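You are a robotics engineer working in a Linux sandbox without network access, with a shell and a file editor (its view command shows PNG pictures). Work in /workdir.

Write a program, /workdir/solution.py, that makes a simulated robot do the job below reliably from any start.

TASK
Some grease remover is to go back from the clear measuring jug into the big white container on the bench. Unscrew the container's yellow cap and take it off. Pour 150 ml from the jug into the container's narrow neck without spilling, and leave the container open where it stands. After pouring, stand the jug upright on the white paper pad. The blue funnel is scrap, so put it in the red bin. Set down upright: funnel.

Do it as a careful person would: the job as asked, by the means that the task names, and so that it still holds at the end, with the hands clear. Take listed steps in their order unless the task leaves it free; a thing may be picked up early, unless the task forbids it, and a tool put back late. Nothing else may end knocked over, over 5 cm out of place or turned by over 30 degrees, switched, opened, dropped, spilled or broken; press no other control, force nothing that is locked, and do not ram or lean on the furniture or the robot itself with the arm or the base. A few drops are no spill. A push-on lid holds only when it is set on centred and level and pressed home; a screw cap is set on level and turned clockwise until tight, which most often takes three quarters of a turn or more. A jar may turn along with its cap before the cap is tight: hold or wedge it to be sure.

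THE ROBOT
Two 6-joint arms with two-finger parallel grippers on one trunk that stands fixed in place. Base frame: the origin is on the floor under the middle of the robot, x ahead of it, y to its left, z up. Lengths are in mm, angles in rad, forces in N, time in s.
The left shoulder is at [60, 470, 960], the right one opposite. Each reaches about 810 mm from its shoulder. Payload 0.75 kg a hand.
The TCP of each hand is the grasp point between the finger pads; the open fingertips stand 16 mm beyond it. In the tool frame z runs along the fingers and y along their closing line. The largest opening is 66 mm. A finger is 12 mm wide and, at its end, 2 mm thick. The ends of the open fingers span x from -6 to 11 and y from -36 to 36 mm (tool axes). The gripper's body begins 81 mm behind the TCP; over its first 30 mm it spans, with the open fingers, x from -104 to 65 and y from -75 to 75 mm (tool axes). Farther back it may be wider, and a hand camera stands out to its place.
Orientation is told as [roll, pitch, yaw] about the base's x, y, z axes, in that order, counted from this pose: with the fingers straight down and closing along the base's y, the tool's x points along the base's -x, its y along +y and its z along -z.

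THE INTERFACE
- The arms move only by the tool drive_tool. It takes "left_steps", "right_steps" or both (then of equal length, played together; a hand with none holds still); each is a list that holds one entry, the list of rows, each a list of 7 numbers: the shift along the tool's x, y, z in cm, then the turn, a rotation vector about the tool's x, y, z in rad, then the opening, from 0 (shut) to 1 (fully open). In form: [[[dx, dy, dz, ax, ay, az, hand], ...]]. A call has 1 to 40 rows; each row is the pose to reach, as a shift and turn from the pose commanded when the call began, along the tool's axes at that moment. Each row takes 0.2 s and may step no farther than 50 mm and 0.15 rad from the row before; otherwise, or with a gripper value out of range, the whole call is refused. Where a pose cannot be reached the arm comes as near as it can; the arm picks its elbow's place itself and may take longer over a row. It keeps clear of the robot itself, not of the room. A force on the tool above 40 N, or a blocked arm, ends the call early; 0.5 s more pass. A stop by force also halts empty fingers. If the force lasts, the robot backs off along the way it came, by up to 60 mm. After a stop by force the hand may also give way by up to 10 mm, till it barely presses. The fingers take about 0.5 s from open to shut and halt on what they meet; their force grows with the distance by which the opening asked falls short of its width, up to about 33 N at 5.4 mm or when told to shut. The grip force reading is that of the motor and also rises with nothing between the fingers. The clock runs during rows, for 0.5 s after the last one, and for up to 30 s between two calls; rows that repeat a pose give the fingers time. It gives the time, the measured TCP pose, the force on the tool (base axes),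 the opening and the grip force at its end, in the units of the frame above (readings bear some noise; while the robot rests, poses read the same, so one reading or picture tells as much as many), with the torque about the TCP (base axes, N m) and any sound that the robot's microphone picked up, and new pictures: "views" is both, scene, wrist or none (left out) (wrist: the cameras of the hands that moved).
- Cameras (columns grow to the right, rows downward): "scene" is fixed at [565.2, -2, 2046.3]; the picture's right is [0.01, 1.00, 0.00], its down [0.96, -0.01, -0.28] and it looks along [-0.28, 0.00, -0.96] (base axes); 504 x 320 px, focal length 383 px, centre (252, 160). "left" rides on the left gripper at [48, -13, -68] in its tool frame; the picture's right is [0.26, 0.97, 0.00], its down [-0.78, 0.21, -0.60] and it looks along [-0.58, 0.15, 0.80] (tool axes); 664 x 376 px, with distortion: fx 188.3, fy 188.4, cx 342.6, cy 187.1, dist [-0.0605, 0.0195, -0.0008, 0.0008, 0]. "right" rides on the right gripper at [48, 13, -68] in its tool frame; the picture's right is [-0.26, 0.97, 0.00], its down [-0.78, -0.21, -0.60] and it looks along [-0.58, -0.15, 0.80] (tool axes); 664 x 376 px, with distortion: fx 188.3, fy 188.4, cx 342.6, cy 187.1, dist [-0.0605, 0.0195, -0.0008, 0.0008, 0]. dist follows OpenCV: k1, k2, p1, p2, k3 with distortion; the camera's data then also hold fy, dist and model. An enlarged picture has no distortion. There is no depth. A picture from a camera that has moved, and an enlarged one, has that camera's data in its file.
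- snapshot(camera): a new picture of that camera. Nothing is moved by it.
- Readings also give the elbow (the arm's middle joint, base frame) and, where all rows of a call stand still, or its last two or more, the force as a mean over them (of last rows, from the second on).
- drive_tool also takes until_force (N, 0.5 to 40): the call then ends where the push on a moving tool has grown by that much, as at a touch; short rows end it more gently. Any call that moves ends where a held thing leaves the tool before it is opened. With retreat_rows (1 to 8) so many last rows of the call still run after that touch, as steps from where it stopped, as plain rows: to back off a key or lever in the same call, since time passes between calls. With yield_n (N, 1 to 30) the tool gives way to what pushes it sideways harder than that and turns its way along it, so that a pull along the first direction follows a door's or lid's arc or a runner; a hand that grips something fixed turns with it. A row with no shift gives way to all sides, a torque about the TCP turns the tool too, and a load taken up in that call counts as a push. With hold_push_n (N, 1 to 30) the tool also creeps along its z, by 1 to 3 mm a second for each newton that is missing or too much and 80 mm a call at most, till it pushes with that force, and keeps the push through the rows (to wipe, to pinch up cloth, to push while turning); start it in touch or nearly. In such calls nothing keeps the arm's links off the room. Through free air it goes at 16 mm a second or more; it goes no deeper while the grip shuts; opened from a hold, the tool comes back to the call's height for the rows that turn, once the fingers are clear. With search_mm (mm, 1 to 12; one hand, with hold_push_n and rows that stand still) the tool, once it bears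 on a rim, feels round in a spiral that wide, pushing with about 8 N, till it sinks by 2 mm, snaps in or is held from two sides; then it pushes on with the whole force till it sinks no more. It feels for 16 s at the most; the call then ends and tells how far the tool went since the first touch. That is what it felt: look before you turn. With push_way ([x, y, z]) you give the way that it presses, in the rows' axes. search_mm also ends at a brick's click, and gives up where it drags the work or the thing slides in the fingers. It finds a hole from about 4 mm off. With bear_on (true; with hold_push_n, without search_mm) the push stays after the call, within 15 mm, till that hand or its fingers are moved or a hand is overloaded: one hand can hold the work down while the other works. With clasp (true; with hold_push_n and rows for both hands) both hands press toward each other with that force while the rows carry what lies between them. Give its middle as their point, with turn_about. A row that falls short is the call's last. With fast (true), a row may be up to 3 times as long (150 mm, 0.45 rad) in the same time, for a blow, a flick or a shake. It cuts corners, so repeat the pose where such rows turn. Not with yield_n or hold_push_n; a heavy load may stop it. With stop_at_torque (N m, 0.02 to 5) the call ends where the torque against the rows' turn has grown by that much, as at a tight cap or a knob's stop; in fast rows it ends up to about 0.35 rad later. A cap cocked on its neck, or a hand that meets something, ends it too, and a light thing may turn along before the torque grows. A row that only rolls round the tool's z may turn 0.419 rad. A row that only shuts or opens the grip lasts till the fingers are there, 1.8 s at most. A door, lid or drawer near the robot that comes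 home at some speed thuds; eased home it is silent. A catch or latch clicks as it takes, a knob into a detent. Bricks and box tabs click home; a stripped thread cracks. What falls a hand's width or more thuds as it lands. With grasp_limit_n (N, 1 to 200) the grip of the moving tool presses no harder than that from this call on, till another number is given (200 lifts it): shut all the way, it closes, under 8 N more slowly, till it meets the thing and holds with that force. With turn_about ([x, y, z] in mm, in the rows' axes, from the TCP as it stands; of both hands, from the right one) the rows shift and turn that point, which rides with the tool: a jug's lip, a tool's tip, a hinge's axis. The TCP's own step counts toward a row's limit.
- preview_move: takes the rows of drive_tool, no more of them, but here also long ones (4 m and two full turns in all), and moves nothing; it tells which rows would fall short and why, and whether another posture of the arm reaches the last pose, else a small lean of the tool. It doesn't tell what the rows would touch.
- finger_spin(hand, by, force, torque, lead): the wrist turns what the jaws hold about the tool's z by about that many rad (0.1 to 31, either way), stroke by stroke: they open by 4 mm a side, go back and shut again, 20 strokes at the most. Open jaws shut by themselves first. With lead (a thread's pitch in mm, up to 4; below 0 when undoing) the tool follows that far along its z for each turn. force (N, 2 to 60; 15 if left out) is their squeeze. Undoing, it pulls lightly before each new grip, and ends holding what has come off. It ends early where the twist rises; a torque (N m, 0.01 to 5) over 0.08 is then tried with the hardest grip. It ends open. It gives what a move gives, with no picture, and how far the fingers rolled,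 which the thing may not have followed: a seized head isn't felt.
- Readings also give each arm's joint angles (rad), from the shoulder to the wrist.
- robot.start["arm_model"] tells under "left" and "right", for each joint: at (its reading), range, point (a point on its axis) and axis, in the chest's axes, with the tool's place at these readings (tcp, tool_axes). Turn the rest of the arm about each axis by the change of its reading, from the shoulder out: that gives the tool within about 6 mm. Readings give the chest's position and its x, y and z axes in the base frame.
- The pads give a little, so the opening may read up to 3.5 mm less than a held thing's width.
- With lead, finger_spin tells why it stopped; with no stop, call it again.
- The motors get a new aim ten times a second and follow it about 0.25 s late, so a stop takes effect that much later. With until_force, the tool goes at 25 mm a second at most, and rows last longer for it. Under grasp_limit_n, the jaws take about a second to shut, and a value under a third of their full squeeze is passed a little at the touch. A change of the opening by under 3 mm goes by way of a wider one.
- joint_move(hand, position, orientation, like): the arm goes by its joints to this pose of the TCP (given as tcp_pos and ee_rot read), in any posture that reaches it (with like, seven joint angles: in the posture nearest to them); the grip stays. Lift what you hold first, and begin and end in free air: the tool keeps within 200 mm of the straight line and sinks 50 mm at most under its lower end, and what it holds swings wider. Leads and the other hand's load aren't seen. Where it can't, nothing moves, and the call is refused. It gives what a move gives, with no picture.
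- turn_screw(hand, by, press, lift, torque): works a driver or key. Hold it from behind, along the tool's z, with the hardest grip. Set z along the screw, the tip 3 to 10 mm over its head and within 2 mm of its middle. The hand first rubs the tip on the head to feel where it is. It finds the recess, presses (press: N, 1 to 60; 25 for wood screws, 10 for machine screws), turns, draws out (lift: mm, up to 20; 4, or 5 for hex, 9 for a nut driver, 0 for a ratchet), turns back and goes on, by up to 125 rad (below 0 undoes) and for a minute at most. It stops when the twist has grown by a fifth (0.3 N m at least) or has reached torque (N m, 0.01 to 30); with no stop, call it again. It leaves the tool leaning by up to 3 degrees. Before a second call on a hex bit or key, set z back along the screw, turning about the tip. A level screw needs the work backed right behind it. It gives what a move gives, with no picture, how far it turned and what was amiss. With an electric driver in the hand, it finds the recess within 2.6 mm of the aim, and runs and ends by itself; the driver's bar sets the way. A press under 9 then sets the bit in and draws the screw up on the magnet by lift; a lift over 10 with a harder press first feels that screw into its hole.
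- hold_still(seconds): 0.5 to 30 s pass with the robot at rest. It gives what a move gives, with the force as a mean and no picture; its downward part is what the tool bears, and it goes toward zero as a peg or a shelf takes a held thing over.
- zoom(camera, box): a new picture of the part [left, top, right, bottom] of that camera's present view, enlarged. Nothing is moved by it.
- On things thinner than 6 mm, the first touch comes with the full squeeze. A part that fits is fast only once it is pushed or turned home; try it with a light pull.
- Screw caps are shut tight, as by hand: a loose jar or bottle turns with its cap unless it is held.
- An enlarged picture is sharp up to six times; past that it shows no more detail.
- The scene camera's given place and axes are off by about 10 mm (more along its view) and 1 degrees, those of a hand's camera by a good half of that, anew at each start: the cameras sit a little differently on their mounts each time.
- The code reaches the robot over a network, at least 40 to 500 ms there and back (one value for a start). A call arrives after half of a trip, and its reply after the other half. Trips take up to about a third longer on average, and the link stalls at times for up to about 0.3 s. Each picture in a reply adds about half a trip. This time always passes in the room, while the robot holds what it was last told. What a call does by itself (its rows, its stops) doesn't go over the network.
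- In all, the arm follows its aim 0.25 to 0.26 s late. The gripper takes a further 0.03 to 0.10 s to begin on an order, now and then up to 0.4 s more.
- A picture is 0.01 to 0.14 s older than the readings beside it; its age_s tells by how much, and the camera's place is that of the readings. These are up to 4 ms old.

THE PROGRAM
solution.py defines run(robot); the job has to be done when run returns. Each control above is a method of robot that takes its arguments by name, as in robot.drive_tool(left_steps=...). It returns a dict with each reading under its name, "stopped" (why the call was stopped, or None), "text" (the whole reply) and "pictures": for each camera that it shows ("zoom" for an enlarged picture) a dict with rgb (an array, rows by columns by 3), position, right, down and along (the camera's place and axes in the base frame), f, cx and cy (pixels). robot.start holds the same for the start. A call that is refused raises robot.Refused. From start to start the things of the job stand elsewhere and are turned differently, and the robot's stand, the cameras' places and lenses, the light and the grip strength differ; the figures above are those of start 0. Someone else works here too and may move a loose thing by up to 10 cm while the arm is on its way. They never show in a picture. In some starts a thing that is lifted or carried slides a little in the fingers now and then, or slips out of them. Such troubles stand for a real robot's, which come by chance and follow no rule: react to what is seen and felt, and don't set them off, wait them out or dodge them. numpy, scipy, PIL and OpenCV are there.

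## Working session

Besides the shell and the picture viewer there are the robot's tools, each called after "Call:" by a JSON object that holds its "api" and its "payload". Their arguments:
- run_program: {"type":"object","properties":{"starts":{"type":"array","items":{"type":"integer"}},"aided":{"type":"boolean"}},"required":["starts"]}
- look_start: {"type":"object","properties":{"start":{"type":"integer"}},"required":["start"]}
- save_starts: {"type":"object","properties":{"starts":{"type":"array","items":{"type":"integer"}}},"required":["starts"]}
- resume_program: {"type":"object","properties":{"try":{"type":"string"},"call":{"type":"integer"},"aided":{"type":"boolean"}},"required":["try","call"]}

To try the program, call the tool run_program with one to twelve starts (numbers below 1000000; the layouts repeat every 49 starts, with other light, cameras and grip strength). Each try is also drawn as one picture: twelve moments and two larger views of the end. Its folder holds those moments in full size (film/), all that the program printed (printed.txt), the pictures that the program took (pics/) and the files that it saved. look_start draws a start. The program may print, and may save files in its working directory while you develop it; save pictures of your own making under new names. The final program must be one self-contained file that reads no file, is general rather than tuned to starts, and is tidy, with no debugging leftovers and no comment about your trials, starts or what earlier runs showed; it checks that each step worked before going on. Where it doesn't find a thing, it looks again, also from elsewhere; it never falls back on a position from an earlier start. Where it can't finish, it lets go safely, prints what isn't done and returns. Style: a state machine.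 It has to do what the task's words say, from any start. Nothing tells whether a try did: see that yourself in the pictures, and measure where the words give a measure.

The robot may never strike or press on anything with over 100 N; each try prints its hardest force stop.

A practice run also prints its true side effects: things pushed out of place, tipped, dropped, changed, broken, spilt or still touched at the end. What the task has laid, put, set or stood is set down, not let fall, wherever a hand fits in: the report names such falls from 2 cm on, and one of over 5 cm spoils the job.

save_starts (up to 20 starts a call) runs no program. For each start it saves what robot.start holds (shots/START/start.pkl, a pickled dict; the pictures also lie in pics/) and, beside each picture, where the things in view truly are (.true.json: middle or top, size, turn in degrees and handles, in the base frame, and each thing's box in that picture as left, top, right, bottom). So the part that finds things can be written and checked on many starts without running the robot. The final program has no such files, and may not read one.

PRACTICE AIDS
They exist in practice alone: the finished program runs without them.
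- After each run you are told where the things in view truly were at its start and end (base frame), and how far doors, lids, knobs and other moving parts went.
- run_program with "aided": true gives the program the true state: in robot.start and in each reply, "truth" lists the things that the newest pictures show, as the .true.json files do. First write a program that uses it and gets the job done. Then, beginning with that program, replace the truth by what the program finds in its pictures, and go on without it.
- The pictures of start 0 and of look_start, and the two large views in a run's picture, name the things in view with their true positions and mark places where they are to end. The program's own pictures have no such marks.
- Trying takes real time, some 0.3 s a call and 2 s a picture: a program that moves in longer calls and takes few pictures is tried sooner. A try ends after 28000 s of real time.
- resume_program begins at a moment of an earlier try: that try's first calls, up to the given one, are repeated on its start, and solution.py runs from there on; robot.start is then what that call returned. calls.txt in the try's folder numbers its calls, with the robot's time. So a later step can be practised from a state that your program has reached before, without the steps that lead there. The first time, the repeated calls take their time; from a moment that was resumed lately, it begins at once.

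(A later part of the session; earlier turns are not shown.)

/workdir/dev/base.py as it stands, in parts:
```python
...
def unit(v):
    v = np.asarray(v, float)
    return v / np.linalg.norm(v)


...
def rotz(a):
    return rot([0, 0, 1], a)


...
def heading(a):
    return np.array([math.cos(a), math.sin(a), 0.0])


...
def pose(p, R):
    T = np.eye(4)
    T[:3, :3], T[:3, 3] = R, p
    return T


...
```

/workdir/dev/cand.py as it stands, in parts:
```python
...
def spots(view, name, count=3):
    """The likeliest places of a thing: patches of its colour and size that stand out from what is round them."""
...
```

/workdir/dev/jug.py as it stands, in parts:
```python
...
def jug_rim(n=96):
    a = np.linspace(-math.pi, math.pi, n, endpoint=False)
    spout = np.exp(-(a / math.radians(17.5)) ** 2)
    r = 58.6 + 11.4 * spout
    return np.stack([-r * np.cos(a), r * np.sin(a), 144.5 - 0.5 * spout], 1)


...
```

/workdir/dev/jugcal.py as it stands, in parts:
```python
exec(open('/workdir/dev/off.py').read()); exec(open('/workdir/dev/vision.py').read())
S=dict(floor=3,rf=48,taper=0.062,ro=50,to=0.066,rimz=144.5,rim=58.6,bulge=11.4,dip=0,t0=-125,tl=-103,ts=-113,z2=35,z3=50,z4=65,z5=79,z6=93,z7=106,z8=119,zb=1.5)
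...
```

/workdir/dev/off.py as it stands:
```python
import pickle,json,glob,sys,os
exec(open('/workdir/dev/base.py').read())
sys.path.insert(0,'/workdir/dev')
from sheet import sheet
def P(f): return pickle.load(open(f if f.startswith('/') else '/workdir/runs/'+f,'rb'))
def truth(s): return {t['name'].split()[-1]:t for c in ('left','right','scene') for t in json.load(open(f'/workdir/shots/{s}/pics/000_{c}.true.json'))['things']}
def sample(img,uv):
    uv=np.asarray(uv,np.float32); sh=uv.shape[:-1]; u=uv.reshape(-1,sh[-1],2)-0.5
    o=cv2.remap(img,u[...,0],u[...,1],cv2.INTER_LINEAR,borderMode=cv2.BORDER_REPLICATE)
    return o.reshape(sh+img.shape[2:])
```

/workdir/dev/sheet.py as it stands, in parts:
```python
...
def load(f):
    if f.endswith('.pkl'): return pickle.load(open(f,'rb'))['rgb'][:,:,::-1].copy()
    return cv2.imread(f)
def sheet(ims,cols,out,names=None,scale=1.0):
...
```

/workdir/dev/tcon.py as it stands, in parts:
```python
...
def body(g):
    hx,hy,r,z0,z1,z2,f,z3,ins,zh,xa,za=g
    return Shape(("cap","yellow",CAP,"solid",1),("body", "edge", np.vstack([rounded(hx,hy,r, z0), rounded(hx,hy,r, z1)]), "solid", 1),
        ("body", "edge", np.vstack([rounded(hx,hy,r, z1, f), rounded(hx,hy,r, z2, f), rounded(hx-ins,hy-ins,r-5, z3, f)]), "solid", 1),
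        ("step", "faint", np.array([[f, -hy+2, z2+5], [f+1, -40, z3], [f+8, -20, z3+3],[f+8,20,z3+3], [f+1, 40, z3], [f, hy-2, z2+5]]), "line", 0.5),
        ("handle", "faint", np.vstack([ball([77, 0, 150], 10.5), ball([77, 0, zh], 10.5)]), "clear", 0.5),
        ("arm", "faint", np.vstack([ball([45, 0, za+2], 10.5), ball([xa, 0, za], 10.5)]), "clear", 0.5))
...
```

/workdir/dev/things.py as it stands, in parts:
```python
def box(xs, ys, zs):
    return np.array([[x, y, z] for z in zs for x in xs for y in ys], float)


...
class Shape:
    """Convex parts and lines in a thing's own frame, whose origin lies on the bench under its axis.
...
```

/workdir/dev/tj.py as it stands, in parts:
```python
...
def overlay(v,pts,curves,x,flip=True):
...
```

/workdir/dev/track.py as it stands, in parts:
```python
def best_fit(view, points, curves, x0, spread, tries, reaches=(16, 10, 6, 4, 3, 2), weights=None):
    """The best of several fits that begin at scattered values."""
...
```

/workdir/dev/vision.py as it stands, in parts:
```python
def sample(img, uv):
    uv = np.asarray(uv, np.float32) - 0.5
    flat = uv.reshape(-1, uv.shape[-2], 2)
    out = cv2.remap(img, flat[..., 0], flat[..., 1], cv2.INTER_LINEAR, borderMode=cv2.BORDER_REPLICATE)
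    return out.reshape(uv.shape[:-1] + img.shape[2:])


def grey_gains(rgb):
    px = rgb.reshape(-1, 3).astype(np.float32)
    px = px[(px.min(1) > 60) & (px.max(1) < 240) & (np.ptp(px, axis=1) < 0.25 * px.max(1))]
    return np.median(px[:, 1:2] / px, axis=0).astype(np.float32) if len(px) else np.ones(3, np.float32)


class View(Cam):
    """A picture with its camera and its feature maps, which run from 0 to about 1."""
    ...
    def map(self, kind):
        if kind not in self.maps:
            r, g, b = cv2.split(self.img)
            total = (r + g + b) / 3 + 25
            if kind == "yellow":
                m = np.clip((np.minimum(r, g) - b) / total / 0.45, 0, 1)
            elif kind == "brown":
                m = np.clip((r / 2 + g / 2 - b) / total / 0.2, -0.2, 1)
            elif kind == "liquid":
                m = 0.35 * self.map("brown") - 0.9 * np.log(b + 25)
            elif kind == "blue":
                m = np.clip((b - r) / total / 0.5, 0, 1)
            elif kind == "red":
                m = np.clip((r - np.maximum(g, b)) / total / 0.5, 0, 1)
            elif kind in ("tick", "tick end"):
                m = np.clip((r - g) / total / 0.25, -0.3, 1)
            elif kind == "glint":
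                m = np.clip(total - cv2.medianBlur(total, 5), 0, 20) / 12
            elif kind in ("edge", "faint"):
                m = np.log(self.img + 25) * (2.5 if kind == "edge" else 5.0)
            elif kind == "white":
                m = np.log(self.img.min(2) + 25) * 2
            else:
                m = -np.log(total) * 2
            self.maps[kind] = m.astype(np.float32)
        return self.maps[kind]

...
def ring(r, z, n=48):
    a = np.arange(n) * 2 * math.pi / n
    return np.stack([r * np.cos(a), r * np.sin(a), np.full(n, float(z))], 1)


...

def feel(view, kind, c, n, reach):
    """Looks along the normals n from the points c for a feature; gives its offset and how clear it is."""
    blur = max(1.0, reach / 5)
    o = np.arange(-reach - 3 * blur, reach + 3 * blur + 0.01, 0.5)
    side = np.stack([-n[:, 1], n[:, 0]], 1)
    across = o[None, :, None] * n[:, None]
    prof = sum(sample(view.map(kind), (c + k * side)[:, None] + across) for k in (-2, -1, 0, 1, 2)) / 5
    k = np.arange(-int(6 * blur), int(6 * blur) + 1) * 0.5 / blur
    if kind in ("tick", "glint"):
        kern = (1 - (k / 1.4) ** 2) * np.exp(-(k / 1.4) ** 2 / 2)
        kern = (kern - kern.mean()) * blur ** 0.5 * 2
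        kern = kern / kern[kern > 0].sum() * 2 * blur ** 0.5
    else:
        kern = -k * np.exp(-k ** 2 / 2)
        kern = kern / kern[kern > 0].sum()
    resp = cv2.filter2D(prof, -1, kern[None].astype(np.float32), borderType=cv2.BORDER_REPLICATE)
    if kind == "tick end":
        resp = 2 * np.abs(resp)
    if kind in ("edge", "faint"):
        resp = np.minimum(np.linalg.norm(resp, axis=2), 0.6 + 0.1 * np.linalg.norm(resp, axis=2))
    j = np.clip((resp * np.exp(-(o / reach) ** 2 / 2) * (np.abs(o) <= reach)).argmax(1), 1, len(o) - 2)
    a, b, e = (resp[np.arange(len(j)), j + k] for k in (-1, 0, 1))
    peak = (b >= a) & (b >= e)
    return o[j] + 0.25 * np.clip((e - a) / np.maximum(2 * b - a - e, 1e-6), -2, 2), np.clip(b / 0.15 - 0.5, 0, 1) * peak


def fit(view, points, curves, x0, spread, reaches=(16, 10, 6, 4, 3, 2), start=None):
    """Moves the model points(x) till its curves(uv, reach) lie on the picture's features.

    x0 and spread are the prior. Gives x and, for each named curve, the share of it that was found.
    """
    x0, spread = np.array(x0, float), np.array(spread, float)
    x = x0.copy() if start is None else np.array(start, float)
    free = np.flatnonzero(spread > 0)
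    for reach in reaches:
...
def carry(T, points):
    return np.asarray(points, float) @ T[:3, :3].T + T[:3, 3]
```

View /workdir/pics/sheet.png

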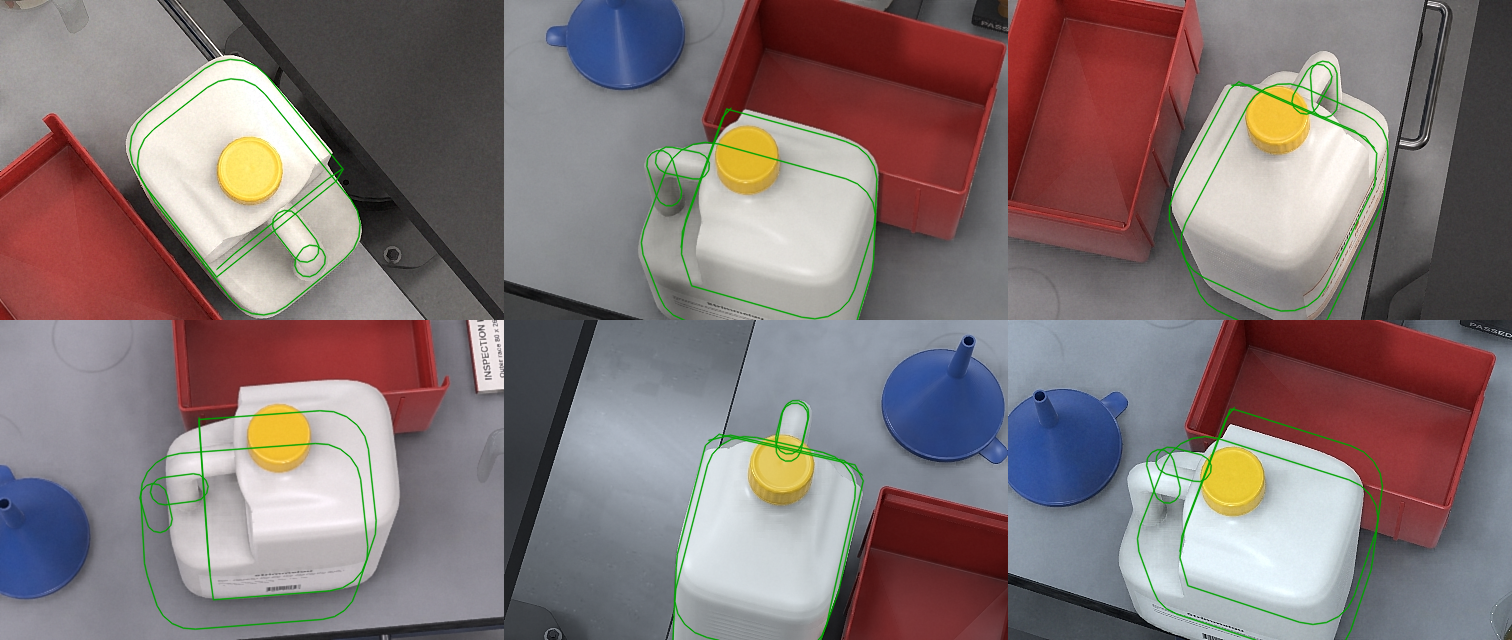

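```bash
cd /workdir; sed -i 's/("cap","yellow",CAP,"solid",1)/("cap","yellow",CAP,"clear",1)/' dev/tcon.py; python3 dev/tcon.py
```

```text
[ 93.   64.7  32.7  10.7 123.5 208.8  28.5 231.8  10.4 216.2  67.9 229.2] [ 18.   7.  14.  29.  26.  15.   0.   2.  21.  32. -11.  17.  27.] [ 2.   1.2 -1.1  1.2 -0.7 -0.4  0.2 -0.5 -0.1  2.9 -1.1  3.8 -2.2] ['arm', 'body', 'cap', 'handle', 'step'] [0.16 0.27 0.73 0.18 0.26]
[ 93.5  65.3  33.6   9.7 122.1 212.7  27.5 234.4  10.4 218.2  69.7 230.7] [13.  8. 11. 28. 29. 17. 27. 13. 22. 34. -2. 18. 27.] [ 0.8  1.4  0.8 -0.2 -0.6 -0.4  0.1 -0.6 -0.1  2.5 -1.   3.3 -1.7] ['arm', 'body', 'cap', 'handle', 'step'] [0.21 0.26 0.82 0.17 0.25]
[ 93.8  65.3  34.2   8.2 120.7 213.7  26.2 236.8  10.6 219.2  71.3 231. ] [14. 10. 11. 30. 31. 17. 28. 15. 21. 35.  1. 20. 27.] [-0.1  0.9 -0.3  0.7 -0.5 -0.5  0.1 -0.3 -0.2  2.7 -0.7  2.6 -1.5] ['arm', 'body', 'cap', 'handle', 'step'] [0.21 0.29 0.83 0.16 0.26]
[ 93.9  65.3  34.    6.7 120.3 213.9  26.1 238.1  10.9 219.6  71.3 231.7] [14. 10. 10. 31. 31. 18. 29. 15. 22. 34.  2. 20. 29.] [-0.1  1.1 -0.2  0.8 -0.6 -0.4  0.  -0.2 -0.2  2.5 -0.9  2.6 -1.7] ['arm', 'body', 'cap', 'handle', 'step'] [0.23 0.3  0.83 0.17 0.28]
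```

View /workdir/pics/sheet.png

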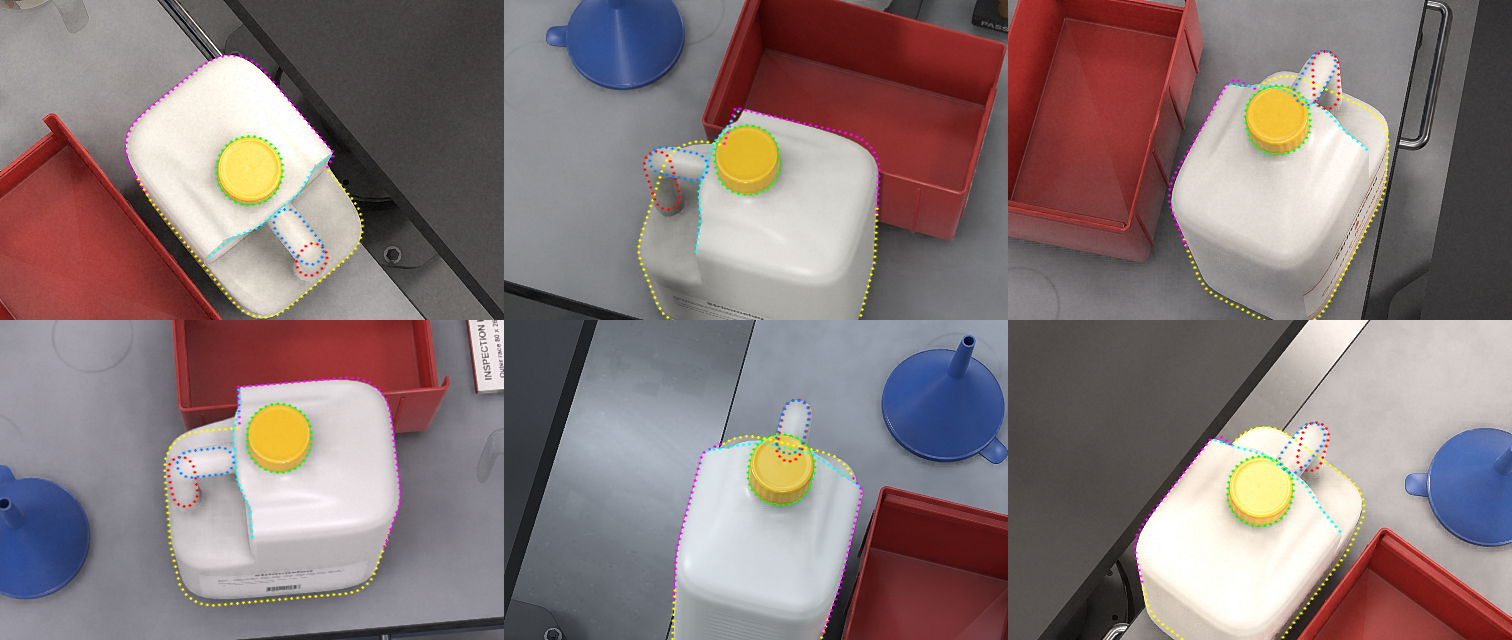

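```bash
cd /workdir; cat dev/tn.py dev/tp.py; python3 dev/tn.py 2>&1 | tail -12; python3 dev/tp.py 2>&1 | tail -30 > /tmp/tp_old.txt; cat /tmp/tp_old.txt | cut -c1-220
```

```text
__name__='x'; exec(open('/workdir/dev/tj.py').read())
G=grey_gains(P('014_start2/l_full.pkl')['rgb']); ims=[]
for f in ['014_start2/l_neck','012_start2/l_45','012_start2/l_52','012_start2/l_25']:
    d=P(f+'.pkl'); v=View(d,G); N=pose([300,49,1066],np.eye(3))
    pts=lambda x: carry(moved(N,x,np.zeros(3)),NECK); t0=time.time()
    x,q=best_fit(v,pts,neck_curves,[0,0,0,0,0,0],np.array([12,12,12,.05,.05,0]),60,(16,10,6,4,3,2),{'sides':.5})
    print(f,x[:3].round(1),np.degrees(x[3:6]).round(1),q,round(time.time()-t0,1))
    c=v.project(N[:3,3]+x[:3]).astype(int); o=overlay(v,pts(x),neck_curves,x,False); w=int(v.f[0]/7)
    ims.append(cv2.rotate(cv2.resize(o[max(0,c[1]-w//2):c[1]+w//2,max(0,c[0]-w):c[0]+w],None,fx=400/w,fy=400/w,interpolation=cv2.INTER_CUBIC),cv2.ROTATE_180))
sheet(ims,2,'/workdir/pics/sheet.png')
d=P('014_start2/s_neck.pkl'); v=View(d,np.ones(3,np.float32))
for z in (1066,1083):
    b=min(blobs(v.img.max(2)<70,500),key=lambda b:np.linalg.norm(b.mean(0)-v.project([307,48,z]))); c=v.on_plane(b.mean(0),z)
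    x,q=fit(v,lambda x:ring(x[2],z)+[x[0],x[1],0],lambda uv,x,r:[('m','dark',hull(uv))],[c[0],c[1],20],[5,5,3]); print(z,x,q)
__name__='x'; exec(open('/workdir/dev/tj.py').read())
G0=grey_gains(P('014_start2/l_full.pkl')['rgb'])
ds=sorted([(P(f)['reading']['clock'],os.path.basename(f)[:-4],P(f)) for f in glob.glob('/workdir/runs/017_start2/[atwb]*.pkl')],key=lambda a:a[0])
l=open('/workdir/runs/014_start2/printed.txt').read().strip().split('\n')[-1]; G=np.array(eval(l[2:].split(' q ')[0]))
N=pose([307,48,1066],np.eye(3)); v=View(P('017_start2/neck.pkl'),G0)
p,q=best_fit(v,lambda p:carry(moved(N,p,np.zeros(3)),NECK),neck_curves,[0]*6,np.array([12,12,12,.05,.05,0]),60,weights={"sides":.5}); C=moved(N,p,np.zeros(3))@np.linalg.inv(N); up=C[:3,2]
ml=307; ims=[]; show=sys.argv[1:]; out=[]
for k,(t,n,d) in enumerate(ds):
    M=read_pose(d['reading'],'right'); J=C@M@np.linalg.inv(G); v=View(d,G0); s=.4 if k else 1; t0=time.time()
    pts=lambda p: jug_points(moved(J,p,JUG_MIDDLE),p[6],unit(up+[p[7],p[8],0])); cv=jug_curves(v,J)
    p,q=best_fit(v,pts,cv,[0,0,0,0,0,0,ml,0,0],np.array([12*s]*3+[.06*s]*3+[30,.005,.005]),3 if k else 12,(30,16,10,10,6,6,4,3,2)[1 if k else 0:],{"ends":.3,"far":.3})
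    K=np.linalg.inv(C)@moved(J,p,JUG_MIDDLE); G=np.linalg.inv(K)@M; ml=p[6]
    out.append('%s %.0f (%.1f,%.1f) L%.2f'%(n,ml,*np.degrees(p[7:]),q['level']))
    if n in show:
        print(n,{k:round(a,2) for k,a in q.items()})
        ims.append(cv2.resize(overlay(v,pts(p),cv,p)[90:320,110:600],None,fx=1.9,fy=1.9,interpolation=cv2.INTER_CUBIC))
print(' | '.join(out),round(time.time()-t0,2))
if ims: sheet(ims,2,'/workdir/pics/sheet.png')
014_start2/l_neck [1.6 3.2 1.3] [-1.4 -1.9  0. ] {'mouth': 0.8072285056114197, 'sides': 0.6071428656578064} 0.7
012_start2/l_45 [5.8 1.7 1.7] [-1.3 -2.2  0. ] {'mouth': 0.819388210773468, 'sides': 0.4375} 0.6
012_start2/l_52 [5.5 1.1 1.5] [-1.3 -2.3  0. ] {'mouth': 0.8438897728919983, 'sides': 0.46666666865348816} 0.6
012_start2/l_25 [6.  1.5 1.9] [-1.3 -2.3  0. ] {'mouth': 0.8374037146568298, 'sides': 0.5625} 0.6
Traceback (most recent call last):
  File "/workdir/dev/tn.py", line 14, in <module>
    x,q=fit(v,lambda x:ring(x[2],z)+[x[0],x[1],0],lambda uv,x,r:[('m','dark',hull(uv))],[c[0],c[1],20],[5,5,3]); print(z,x,q)
        ~~~^^^^^^^^^^^^^^^^^^^^^^^^^^^^^^^^^^^^^^^^^^^^^^^^^^^^^^^^^^^^^^^^^^^^^^^^^^^^^^^^^^^^^^^^^^^^^^^^^^^^
  File "<string>", line 124, in fit
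TypeError: <lambda>() missing 1 required positional argument: 'r'
a 304 (-0.1,-0.5) L0.52 | t53_0 308 (0.0,-0.4) L0.45 | t55_0 312 (0.0,-0.3) L0.55 | t56_0 307 (-0.3,-0.1) L0.50 | t56_1 304 (-0.2,-0.2) L0.47 | t57_0 307 (0.1,-0.6) L0.56 | t57_1 286 (-0.1,-0.2) L0.59 | t58_0 309 (-0.1,-
```

```bash
cd /workdir; python3 - <<'E'
s=open('dev/vision.py').read()
a=s.index('def feel('); b=s.index('def fit(')
s=s[:a]+'''def feel(view, kind, c, n, reach):
    """Looks along the normals n from the points c for a feature; gives its offset and how clear it is."""
    blur = max(1.0, reach / 5)
    o = np.arange(-reach - 3 * blur, reach + 3 * blur + 0.01, 0.5)
    side = np.stack([-n[:, 1], n[:, 0]], 1)
    across = o[None, :, None] * n[:, None]
    prof = sum(sample(view.map(kind), (c + k * side)[:, None] + across) for k in (-2, -1, 0, 1, 2)) / 5
    k = np.arange(-int(6 * blur), int(6 * blur) + 1) * 0.5 / blur
    if kind in ("tick", "glint"):
        kern = (1 - (k / 1.4) ** 2) * np.exp(-(k / 1.4) ** 2 / 2)
        kern = kern - kern.mean()
        kern = kern / kern[kern > 0].sum() * 2 * blur ** 0.5
    else:
        kern = -k * np.exp(-k ** 2 / 2)
        kern = kern / kern[kern > 0].sum()
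    resp = cv2.filter2D(prof, -1, kern[None].astype(np.float32), borderType=cv2.BORDER_REPLICATE)
    if kind == "tick end":
        resp = 2 * np.abs(resp)
    if kind in ("edge", "faint"):
        resp = np.linalg.norm(resp, axis=2) / (prof.mean((1, 2))[:, None] + 25) * (2.5 if kind == "edge" else 5.0)
    before, here, after = resp[:, :-2], resp[:, 1:-1], resp[:, 2:]
    o = o[1:-1]
    strength = np.minimum(here, 0.6 + 0.1 * here) * ((here >= before) & (here >= after) & (np.abs(o) <= reach))
    best = np.arange(len(c)), (strength * np.exp(-(o / reach) ** 2 / 2)).argmax(1)
    bend = np.maximum(2 * here - before - after, 1e-6)[best]
    return o[best[1]] + 0.25 * np.clip((after - before)[best] / bend, -1, 1), np.clip(strength[best] / 0.15 - 0.5, 0, 1)


'''+s[b:]
s=s.replace("m = np.log(self.img + 25) * (2.5 if kind == \"edge\" else 5.0)","m = self.img")
open('dev/vision.py','w').write(s)
E
sed -i 's/lambda uv,x,r/lambda uv,r/' dev/tn.py; python3 dev/tn.py; cat /tmp/tp_old.txt; python3 dev/tp.py; python3 dev/tcon.py
```

```text
014_start2/l_neck [1.3 2.9 1.2] [-1.4 -1.9  0. ] {'mouth': 0.8668773770332336, 'sides': 1.0} 0.7
012_start2/l_45 [5.6 1.4 1.6] [-1.2 -2.2  0. ] {'mouth': 0.8742045164108276, 'sides': 0.625} 0.6
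012_start2/l_52 [5.6 1.3 1.5] [-1.2 -2.2  0. ] {'mouth': 0.9244697093963623, 'sides': 0.625} 0.6
012_start2/l_25 [5.8 1.1 1.8] [-1.3 -2.2  0. ] {'mouth': 0.8863633275032043, 'sides': 0.625} 0.6
1066 [323.8003773   23.16060579  20.81696654] {'m': 1.0}
1083 [322.02179099  25.16877705  20.46931899] {'m': 1.0}
a 304 (-0.1,-0.5) L0.52 | t53_0 308 (0.0,-0.4) L0.45 | t55_0 312 (0.0,-0.3) L0.55 | t56_0 307 (-0.3,-0.1) L0.50 | t56_1 304 (-0.2,-0.2) L0.47 | t57_0 307 (0.1,-0.6) L0.56 | t57_1 286 (-0.1,-0.2) L0.59 | t58_0 309 (-0.1,-0.1) L0.55 | t58_1 285 (-0.0,-0.1) L0.59 | t59_0 305 (-0.1,0.3) L0.56 | t59_1 306 (-0.2,-0.2) L0.51 | t60_0 305 (-0.3,-0.2) L0.51 | t60_1 301 (0.0,-0.1) L0.57 | t61_0 300 (-0.3,-0.2) L0.55 | t61_1 286 (-0.1,-0.1) L0.44 | t62_0 282 (0.3,-0.2) L0.43 | t62_1 268 (-0.0,-0.1) L0.47 | t63_0 267 (0.2,-0.2) L0.38 | t63_1 237 (-0.1,-0.2) L0.50 | t64_0 237 (0.1,-0.3) L0.45 | t64_1 228 (-0.0,-0.2) L0.50 | t65_0 224 (0.2,-0.2) L0.66 | t65_1 207 (-0.0,-0.4) L0.39 | w0 197 (-0.0,-0.2) L0.58 | w1 187 (0.1,-0.1) L0.39 | back 187 (-0.2,-0.1) L0.53 0.18
a 303 (-0.2,-0.6) L0.73 | t53_0 306 (-0.2,-0.5) L0.63 | t55_0 307 (-0.2,-0.7) L0.81 | t56_0 306 (-0.3,-0.2) L0.74 | t56_1 302 (-0.2,-0.3) L0.83 | t57_0 306 (0.0,-0.6) L0.82 | t57_1 286 (-0.1,-0.3) L0.86 | t58_0 308 (-0.2,-0.1) L0.85 | t58_1 284 (-0.1,-0.1) L0.88 | t59_0 304 (-0.1,0.3) L0.79 | t59_1 305 (-0.2,-0.2) L0.77 | t60_0 305 (-0.3,-0.2) L0.77 | t60_1 301 (0.0,-0.1) L0.82 | t61_0 299 (-0.3,-0.3) L0.78 | t61_1 286 (-0.1,-0.2) L0.72 | t62_0 282 (0.5,-0.2) L0.63 | t62_1 268 (-0.1,-0.1) L0.72 | t63_0 266 (0.3,-0.2) L0.70 | t63_1 235 (-0.0,-0.4) L0.80 | t64_0 236 (0.3,-0.2) L0.80 | t64_1 227 (-0.0,-0.2) L0.75 | t65_0 223 (0.2,-0.3) L0.81 | t65_1 206 (-0.0,-0.5) L0.80 | w0 196 (-0.1,-0.2) L0.80 | w1 186 (0.2,-0.1) L0.81 |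 back 186 (-0.2,-0.0) L0.76 0.2
[ 93.1  65.1  33.3  13.6 124.7 214.2  26.3 236.4  11.7 218.8  71.2 229.8] [14.  8. 23. 30. 28. 15. 16.  7. 23. 30. -4. 13. 24.] [ 0.2  1.4  0.1  0.7 -0.5 -0.9  0.  -0.7 -0.4  1.6 -1.   1.9 -1.3] ['arm', 'body', 'cap', 'handle', 'step'] [0.6  0.75 0.99 0.44 0.68]
[ 93.2  65.1  34.4  14.9 124.6 214.8  25.6 239.5  13.1 219.2  71.9 230.4] [19.  9. 24. 32. 30. 16. 26.  7. 24. 25. -3. 11. 25.] [ 0.1  0.7  0.   0.7 -0.5 -0.8  0.   0.  -0.5  1.1 -1.   1.8 -1.2] ['arm', 'body', 'cap', 'handle', 'step'] [0.64 0.75 0.98 0.43 0.71]
[ 93.3  65.1  34.3  15.9 124.5 214.9  25.7 241.1  14.6 219.2  72.1 230.6] [18.  9. 24. 32. 30. 16. 27.  7. 24. 27. -2. 11. 25.] [ 0.1  0.9  0.   0.7 -0.5 -0.8  0.   0.  -0.6  1.1 -1.   1.7 -1.1] ['arm', 'body', 'cap', 'handle', 'step'] [0.63 0.75 0.98 0.44 0.73]
[ 93.3  65.1  34.4  16.5 124.5 215.   25.7 241.3  16.2 219.2  72.  230.8] [18.  9. 24. 32. 30. 16. 28.  7. 24. 26. -2. 10. 24.] [ 0.1  1.   0.   0.7 -0.4 -0.8  0.  -0.  -0.6  1.1 -1.   1.8 -1.1] ['arm', 'body', 'cap', 'handle', 'step'] [0.63 0.75 0.98 0.44 0.73]
```

```bash
cd /workdir; cat > dev/tcal.py <<'E'
__name__='x'; exec(open('/workdir/dev/tj.py').read()); exec(open('/workdir/dev/things.py').read()); exec(open('/workdir/dev/cand.py').read())
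L=json.load(open('/workdir/dev/layouts.json')); which=sys.argv[1]
def binm(g):
    bx,by,tx,ty,h,fy,fz,sy,bf=g
    return Shape(("out","red",np.vstack([box((-bx,bx),(-bf,by),(0,)),box((-tx,tx),(-sy,ty),(h,)),box((-tx,tx),(-fy,),(fz,))]),"clear",1),
      ("floor","faint",box((-68,68),(-110.5,110.5),(4,))[[0,1,3,2]],"loop",.3))
def fun(g):
    r,z0,rc,zc,rs,zs,tw,tr,tz=g
    return Shape(("cone","blue",np.vstack([ring(r,0),ring(r,z0),ring(rc,zc,12)]),"solid",1),("spout","edge",np.vstack([ring(rc,zc,12),ring(rs,zs,12)]),"clear",.3),
      ("tab","blue",np.vstack([ring(tw,tz,16)+[tr-tw,0,0],box((50,),(-tw,tw),(tz,))]),"solid",.5))
def jugm(g):
    lv,x0,x1,w,zt,zb,th,r,xa=g
    return Shape(("level","edge",ring(r,lv),"loop",1),("rim","glint",jug_rim(),"loop",1),("foot","faint",np.vstack([ring(50,1),ring(58.6,144)]),"clear",.5),
      ("arm","faint",box((x0,xa),(-w,w),(zt,)),"clear",1),("bar","faint",box((x1-th,x1+th),(-w,w),(zb,zt-8)),"clear",1))
M,g,key,z={'bin':(binm,[72,114,78,120,124,135,70,95,114],'bin',60),'fun':(fun,[57.5,4,8,80,6,125,11,77,2],'funnel',10),'jug':(jugm,[50,58,95,11,136,35,4.5,52,92],'jug',50)}[which]; g=np.array(g,float)
V=[]
for s in (0,1,2,3,4,5,6,8,10,14,19,27,28):
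    d=P(f'00{6 if s else 4}_start{s}/s_{which}.pkl'); S=pickle.load(open(f'/workdir/shots/{s}/start.pkl','rb')); G=grey_gains(S['pictures']['scene']['rgb']); v=View(d,G)
    vc=View(P(f'00{6 if s else 4}_start{s}/s_con.pkl'),G); sh=spots(vc,'container',1)[0][:2]-L[str(s)]['container'][:2]
    cx,cy,yaw=L[str(s)][key]; yaw=math.radians(yaw); p=np.array([cx+sh[0],cy+sh[1],800])-heading(yaw)*{'bin':0,'fun':10,'jug':14}[which]; V.append((v,p,yaw))
n=len(g)
for it in range(5):
    X=[];Q=[];ims=[]
    for v,p,yaw in V:
        sh=M(g); ray=unit(p-v.p)
        pts=lambda x: carry(pose([p[0]+x[0],p[1]+x[1],800]+ray*x[2],rotz(x[3])),M(g+x[4:]).points)
        x,q=best_fit(v,pts,sh.curves,[0,0,0,yaw]+[0]*n,np.array([12,12,8,.03]+[5*(which=='jug')]+[0]*(n-1)),8,(16,10,6,4))
        x,q=fit(v,pts,sh.curves,[0,0,0,yaw]+[0]*n,[12,12,8,.03]+[4]*n,(6,4,3,2),x); ims.append(overlay(v,pts(x),sh.curves,x,False)); x[3]-=yaw; X.append(x); Q.append([q.get(k,0) for k in sh.weights])
    X=np.array(X); g+=np.mean(X[:,4:],0)*1.3
print(g.round(1),X[:,:4].T.round(2),X[:,4].round(1),list(sh.weights),np.mean(Q,0).round(2),np.min(Q,0).round(2),sep='\n')
sheet([ims[i] for i in (1,9,12,3,5,4)],3,'/workdir/pics/sheet_%s.png'%which,None,.9)
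E
python3 dev/tcal.py bin & python3 dev/tcal.py fun > /tmp/a; wait; cat /tmp/a; python3 dev/tcal.py jug; python3 -c "
import cv2,numpy as np
cv2.imwrite('/workdir/pics/sheet.png',np.vstack([cv2.imread('/workdir/pics/sheet_%s.png'%w) for w in ('bin','fun','jug')]))"
```

```text
[ 69.1 109.9  71.7 114.6 135.2 127.8  69.8 101.3 110. ]
[[ -2.83   0.17   7.91  11.75  -5.82  -1.02  -3.93   2.7    1.64  -0.93   2.98   0.25  -3.75]
 [  3.08   6.96   2.64   2.9   -1.03   0.7   -3.18  -1.12  -3.82   3.97  -1.37   3.33  -7.82]
 [-37.36 -42.08  -5.86   2.12   3.14  -0.38 -33.03 -14.92 -28.84 -11.57 -30.33 -30.2  -21.02]
 [  0.01   0.02   0.01   0.01  -0.    -0.02   0.     0.    -0.01   0.    -0.02   0.01  -0.01]]
[ 0.   0.  -9.2  3.9  0.   1.7  0.   2.1 -0.2 -0.9  0.9 -1.8 -1.4]
['out', 'floor']
[0.69 0.79]
[0.54 0.63]
[ 57.5   4.2   8.3  67.1   4.5 122.4  11.4  78.3  -1.7]
[[ -9.78  -3.56   2.76   7.32  -2.72   5.55  -3.37   1.71   4.96  -0.48   7.42  -0.58   1.11]
 [  8.67   3.97  -0.34  -0.43  -2.1    1.26   0.83  -1.27  -3.65   3.63   2.56   5.6  -11.42]
 [  0.01  -0.69   0.21   0.61   1.24  -0.16   0.98  -0.15   0.14   0.24  -0.58  -0.98   0.18]
 [  0.     0.02   0.01   0.01  -0.01  -0.01  -0.     0.    -0.    -0.01  -0.02   0.01   0.  ]]
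[ 0.4  0.6  0.4 -0.5 -0.6  0.   0.1  0.2  0.1 -0.9  0.8 -0.1 -0.5]
['cone', 'spout', 'tab']
[0.99 0.7  1.  ]
[0.95 0.49 1.  ]
[ 43.5  56.4  94.   10.3 140.9  37.    4.5  50.6  89.4]
[[ -1.16   4.61   5.37  10.16  -5.43  -4.22  -2.1    2.88  -3.55   3.62  -2.93   8.5    0.27]
 [  3.69  -0.69  -3.25   3.79   8.17   5.4   -1.38  -2.46  -3.84   9.78  -2.61   6.18  -5.34]
 [  1.05  -4.79 -12.62   3.46   9.73   2.09   3.44  -2.83  -9.26  24.43 -11.15  17.75  10.46]
 [  0.03   0.02   0.    -0.    -0.01  -0.01   0.02  -0.02  -0.01   0.01  -0.03   0.01  -0.01]]
[ 1.6 -0.   6.1  4.8  0.  -3.1 -3.1 -0.   3.2 -3.4 -0.1 -4.6 -0.3]
['level', 'rim', 'foot', 'arm', 'bar']
[0.89 0.87 0.67 0.76 0.7 ]
[0.71 0.78 0.54 0.39 0.36]
```

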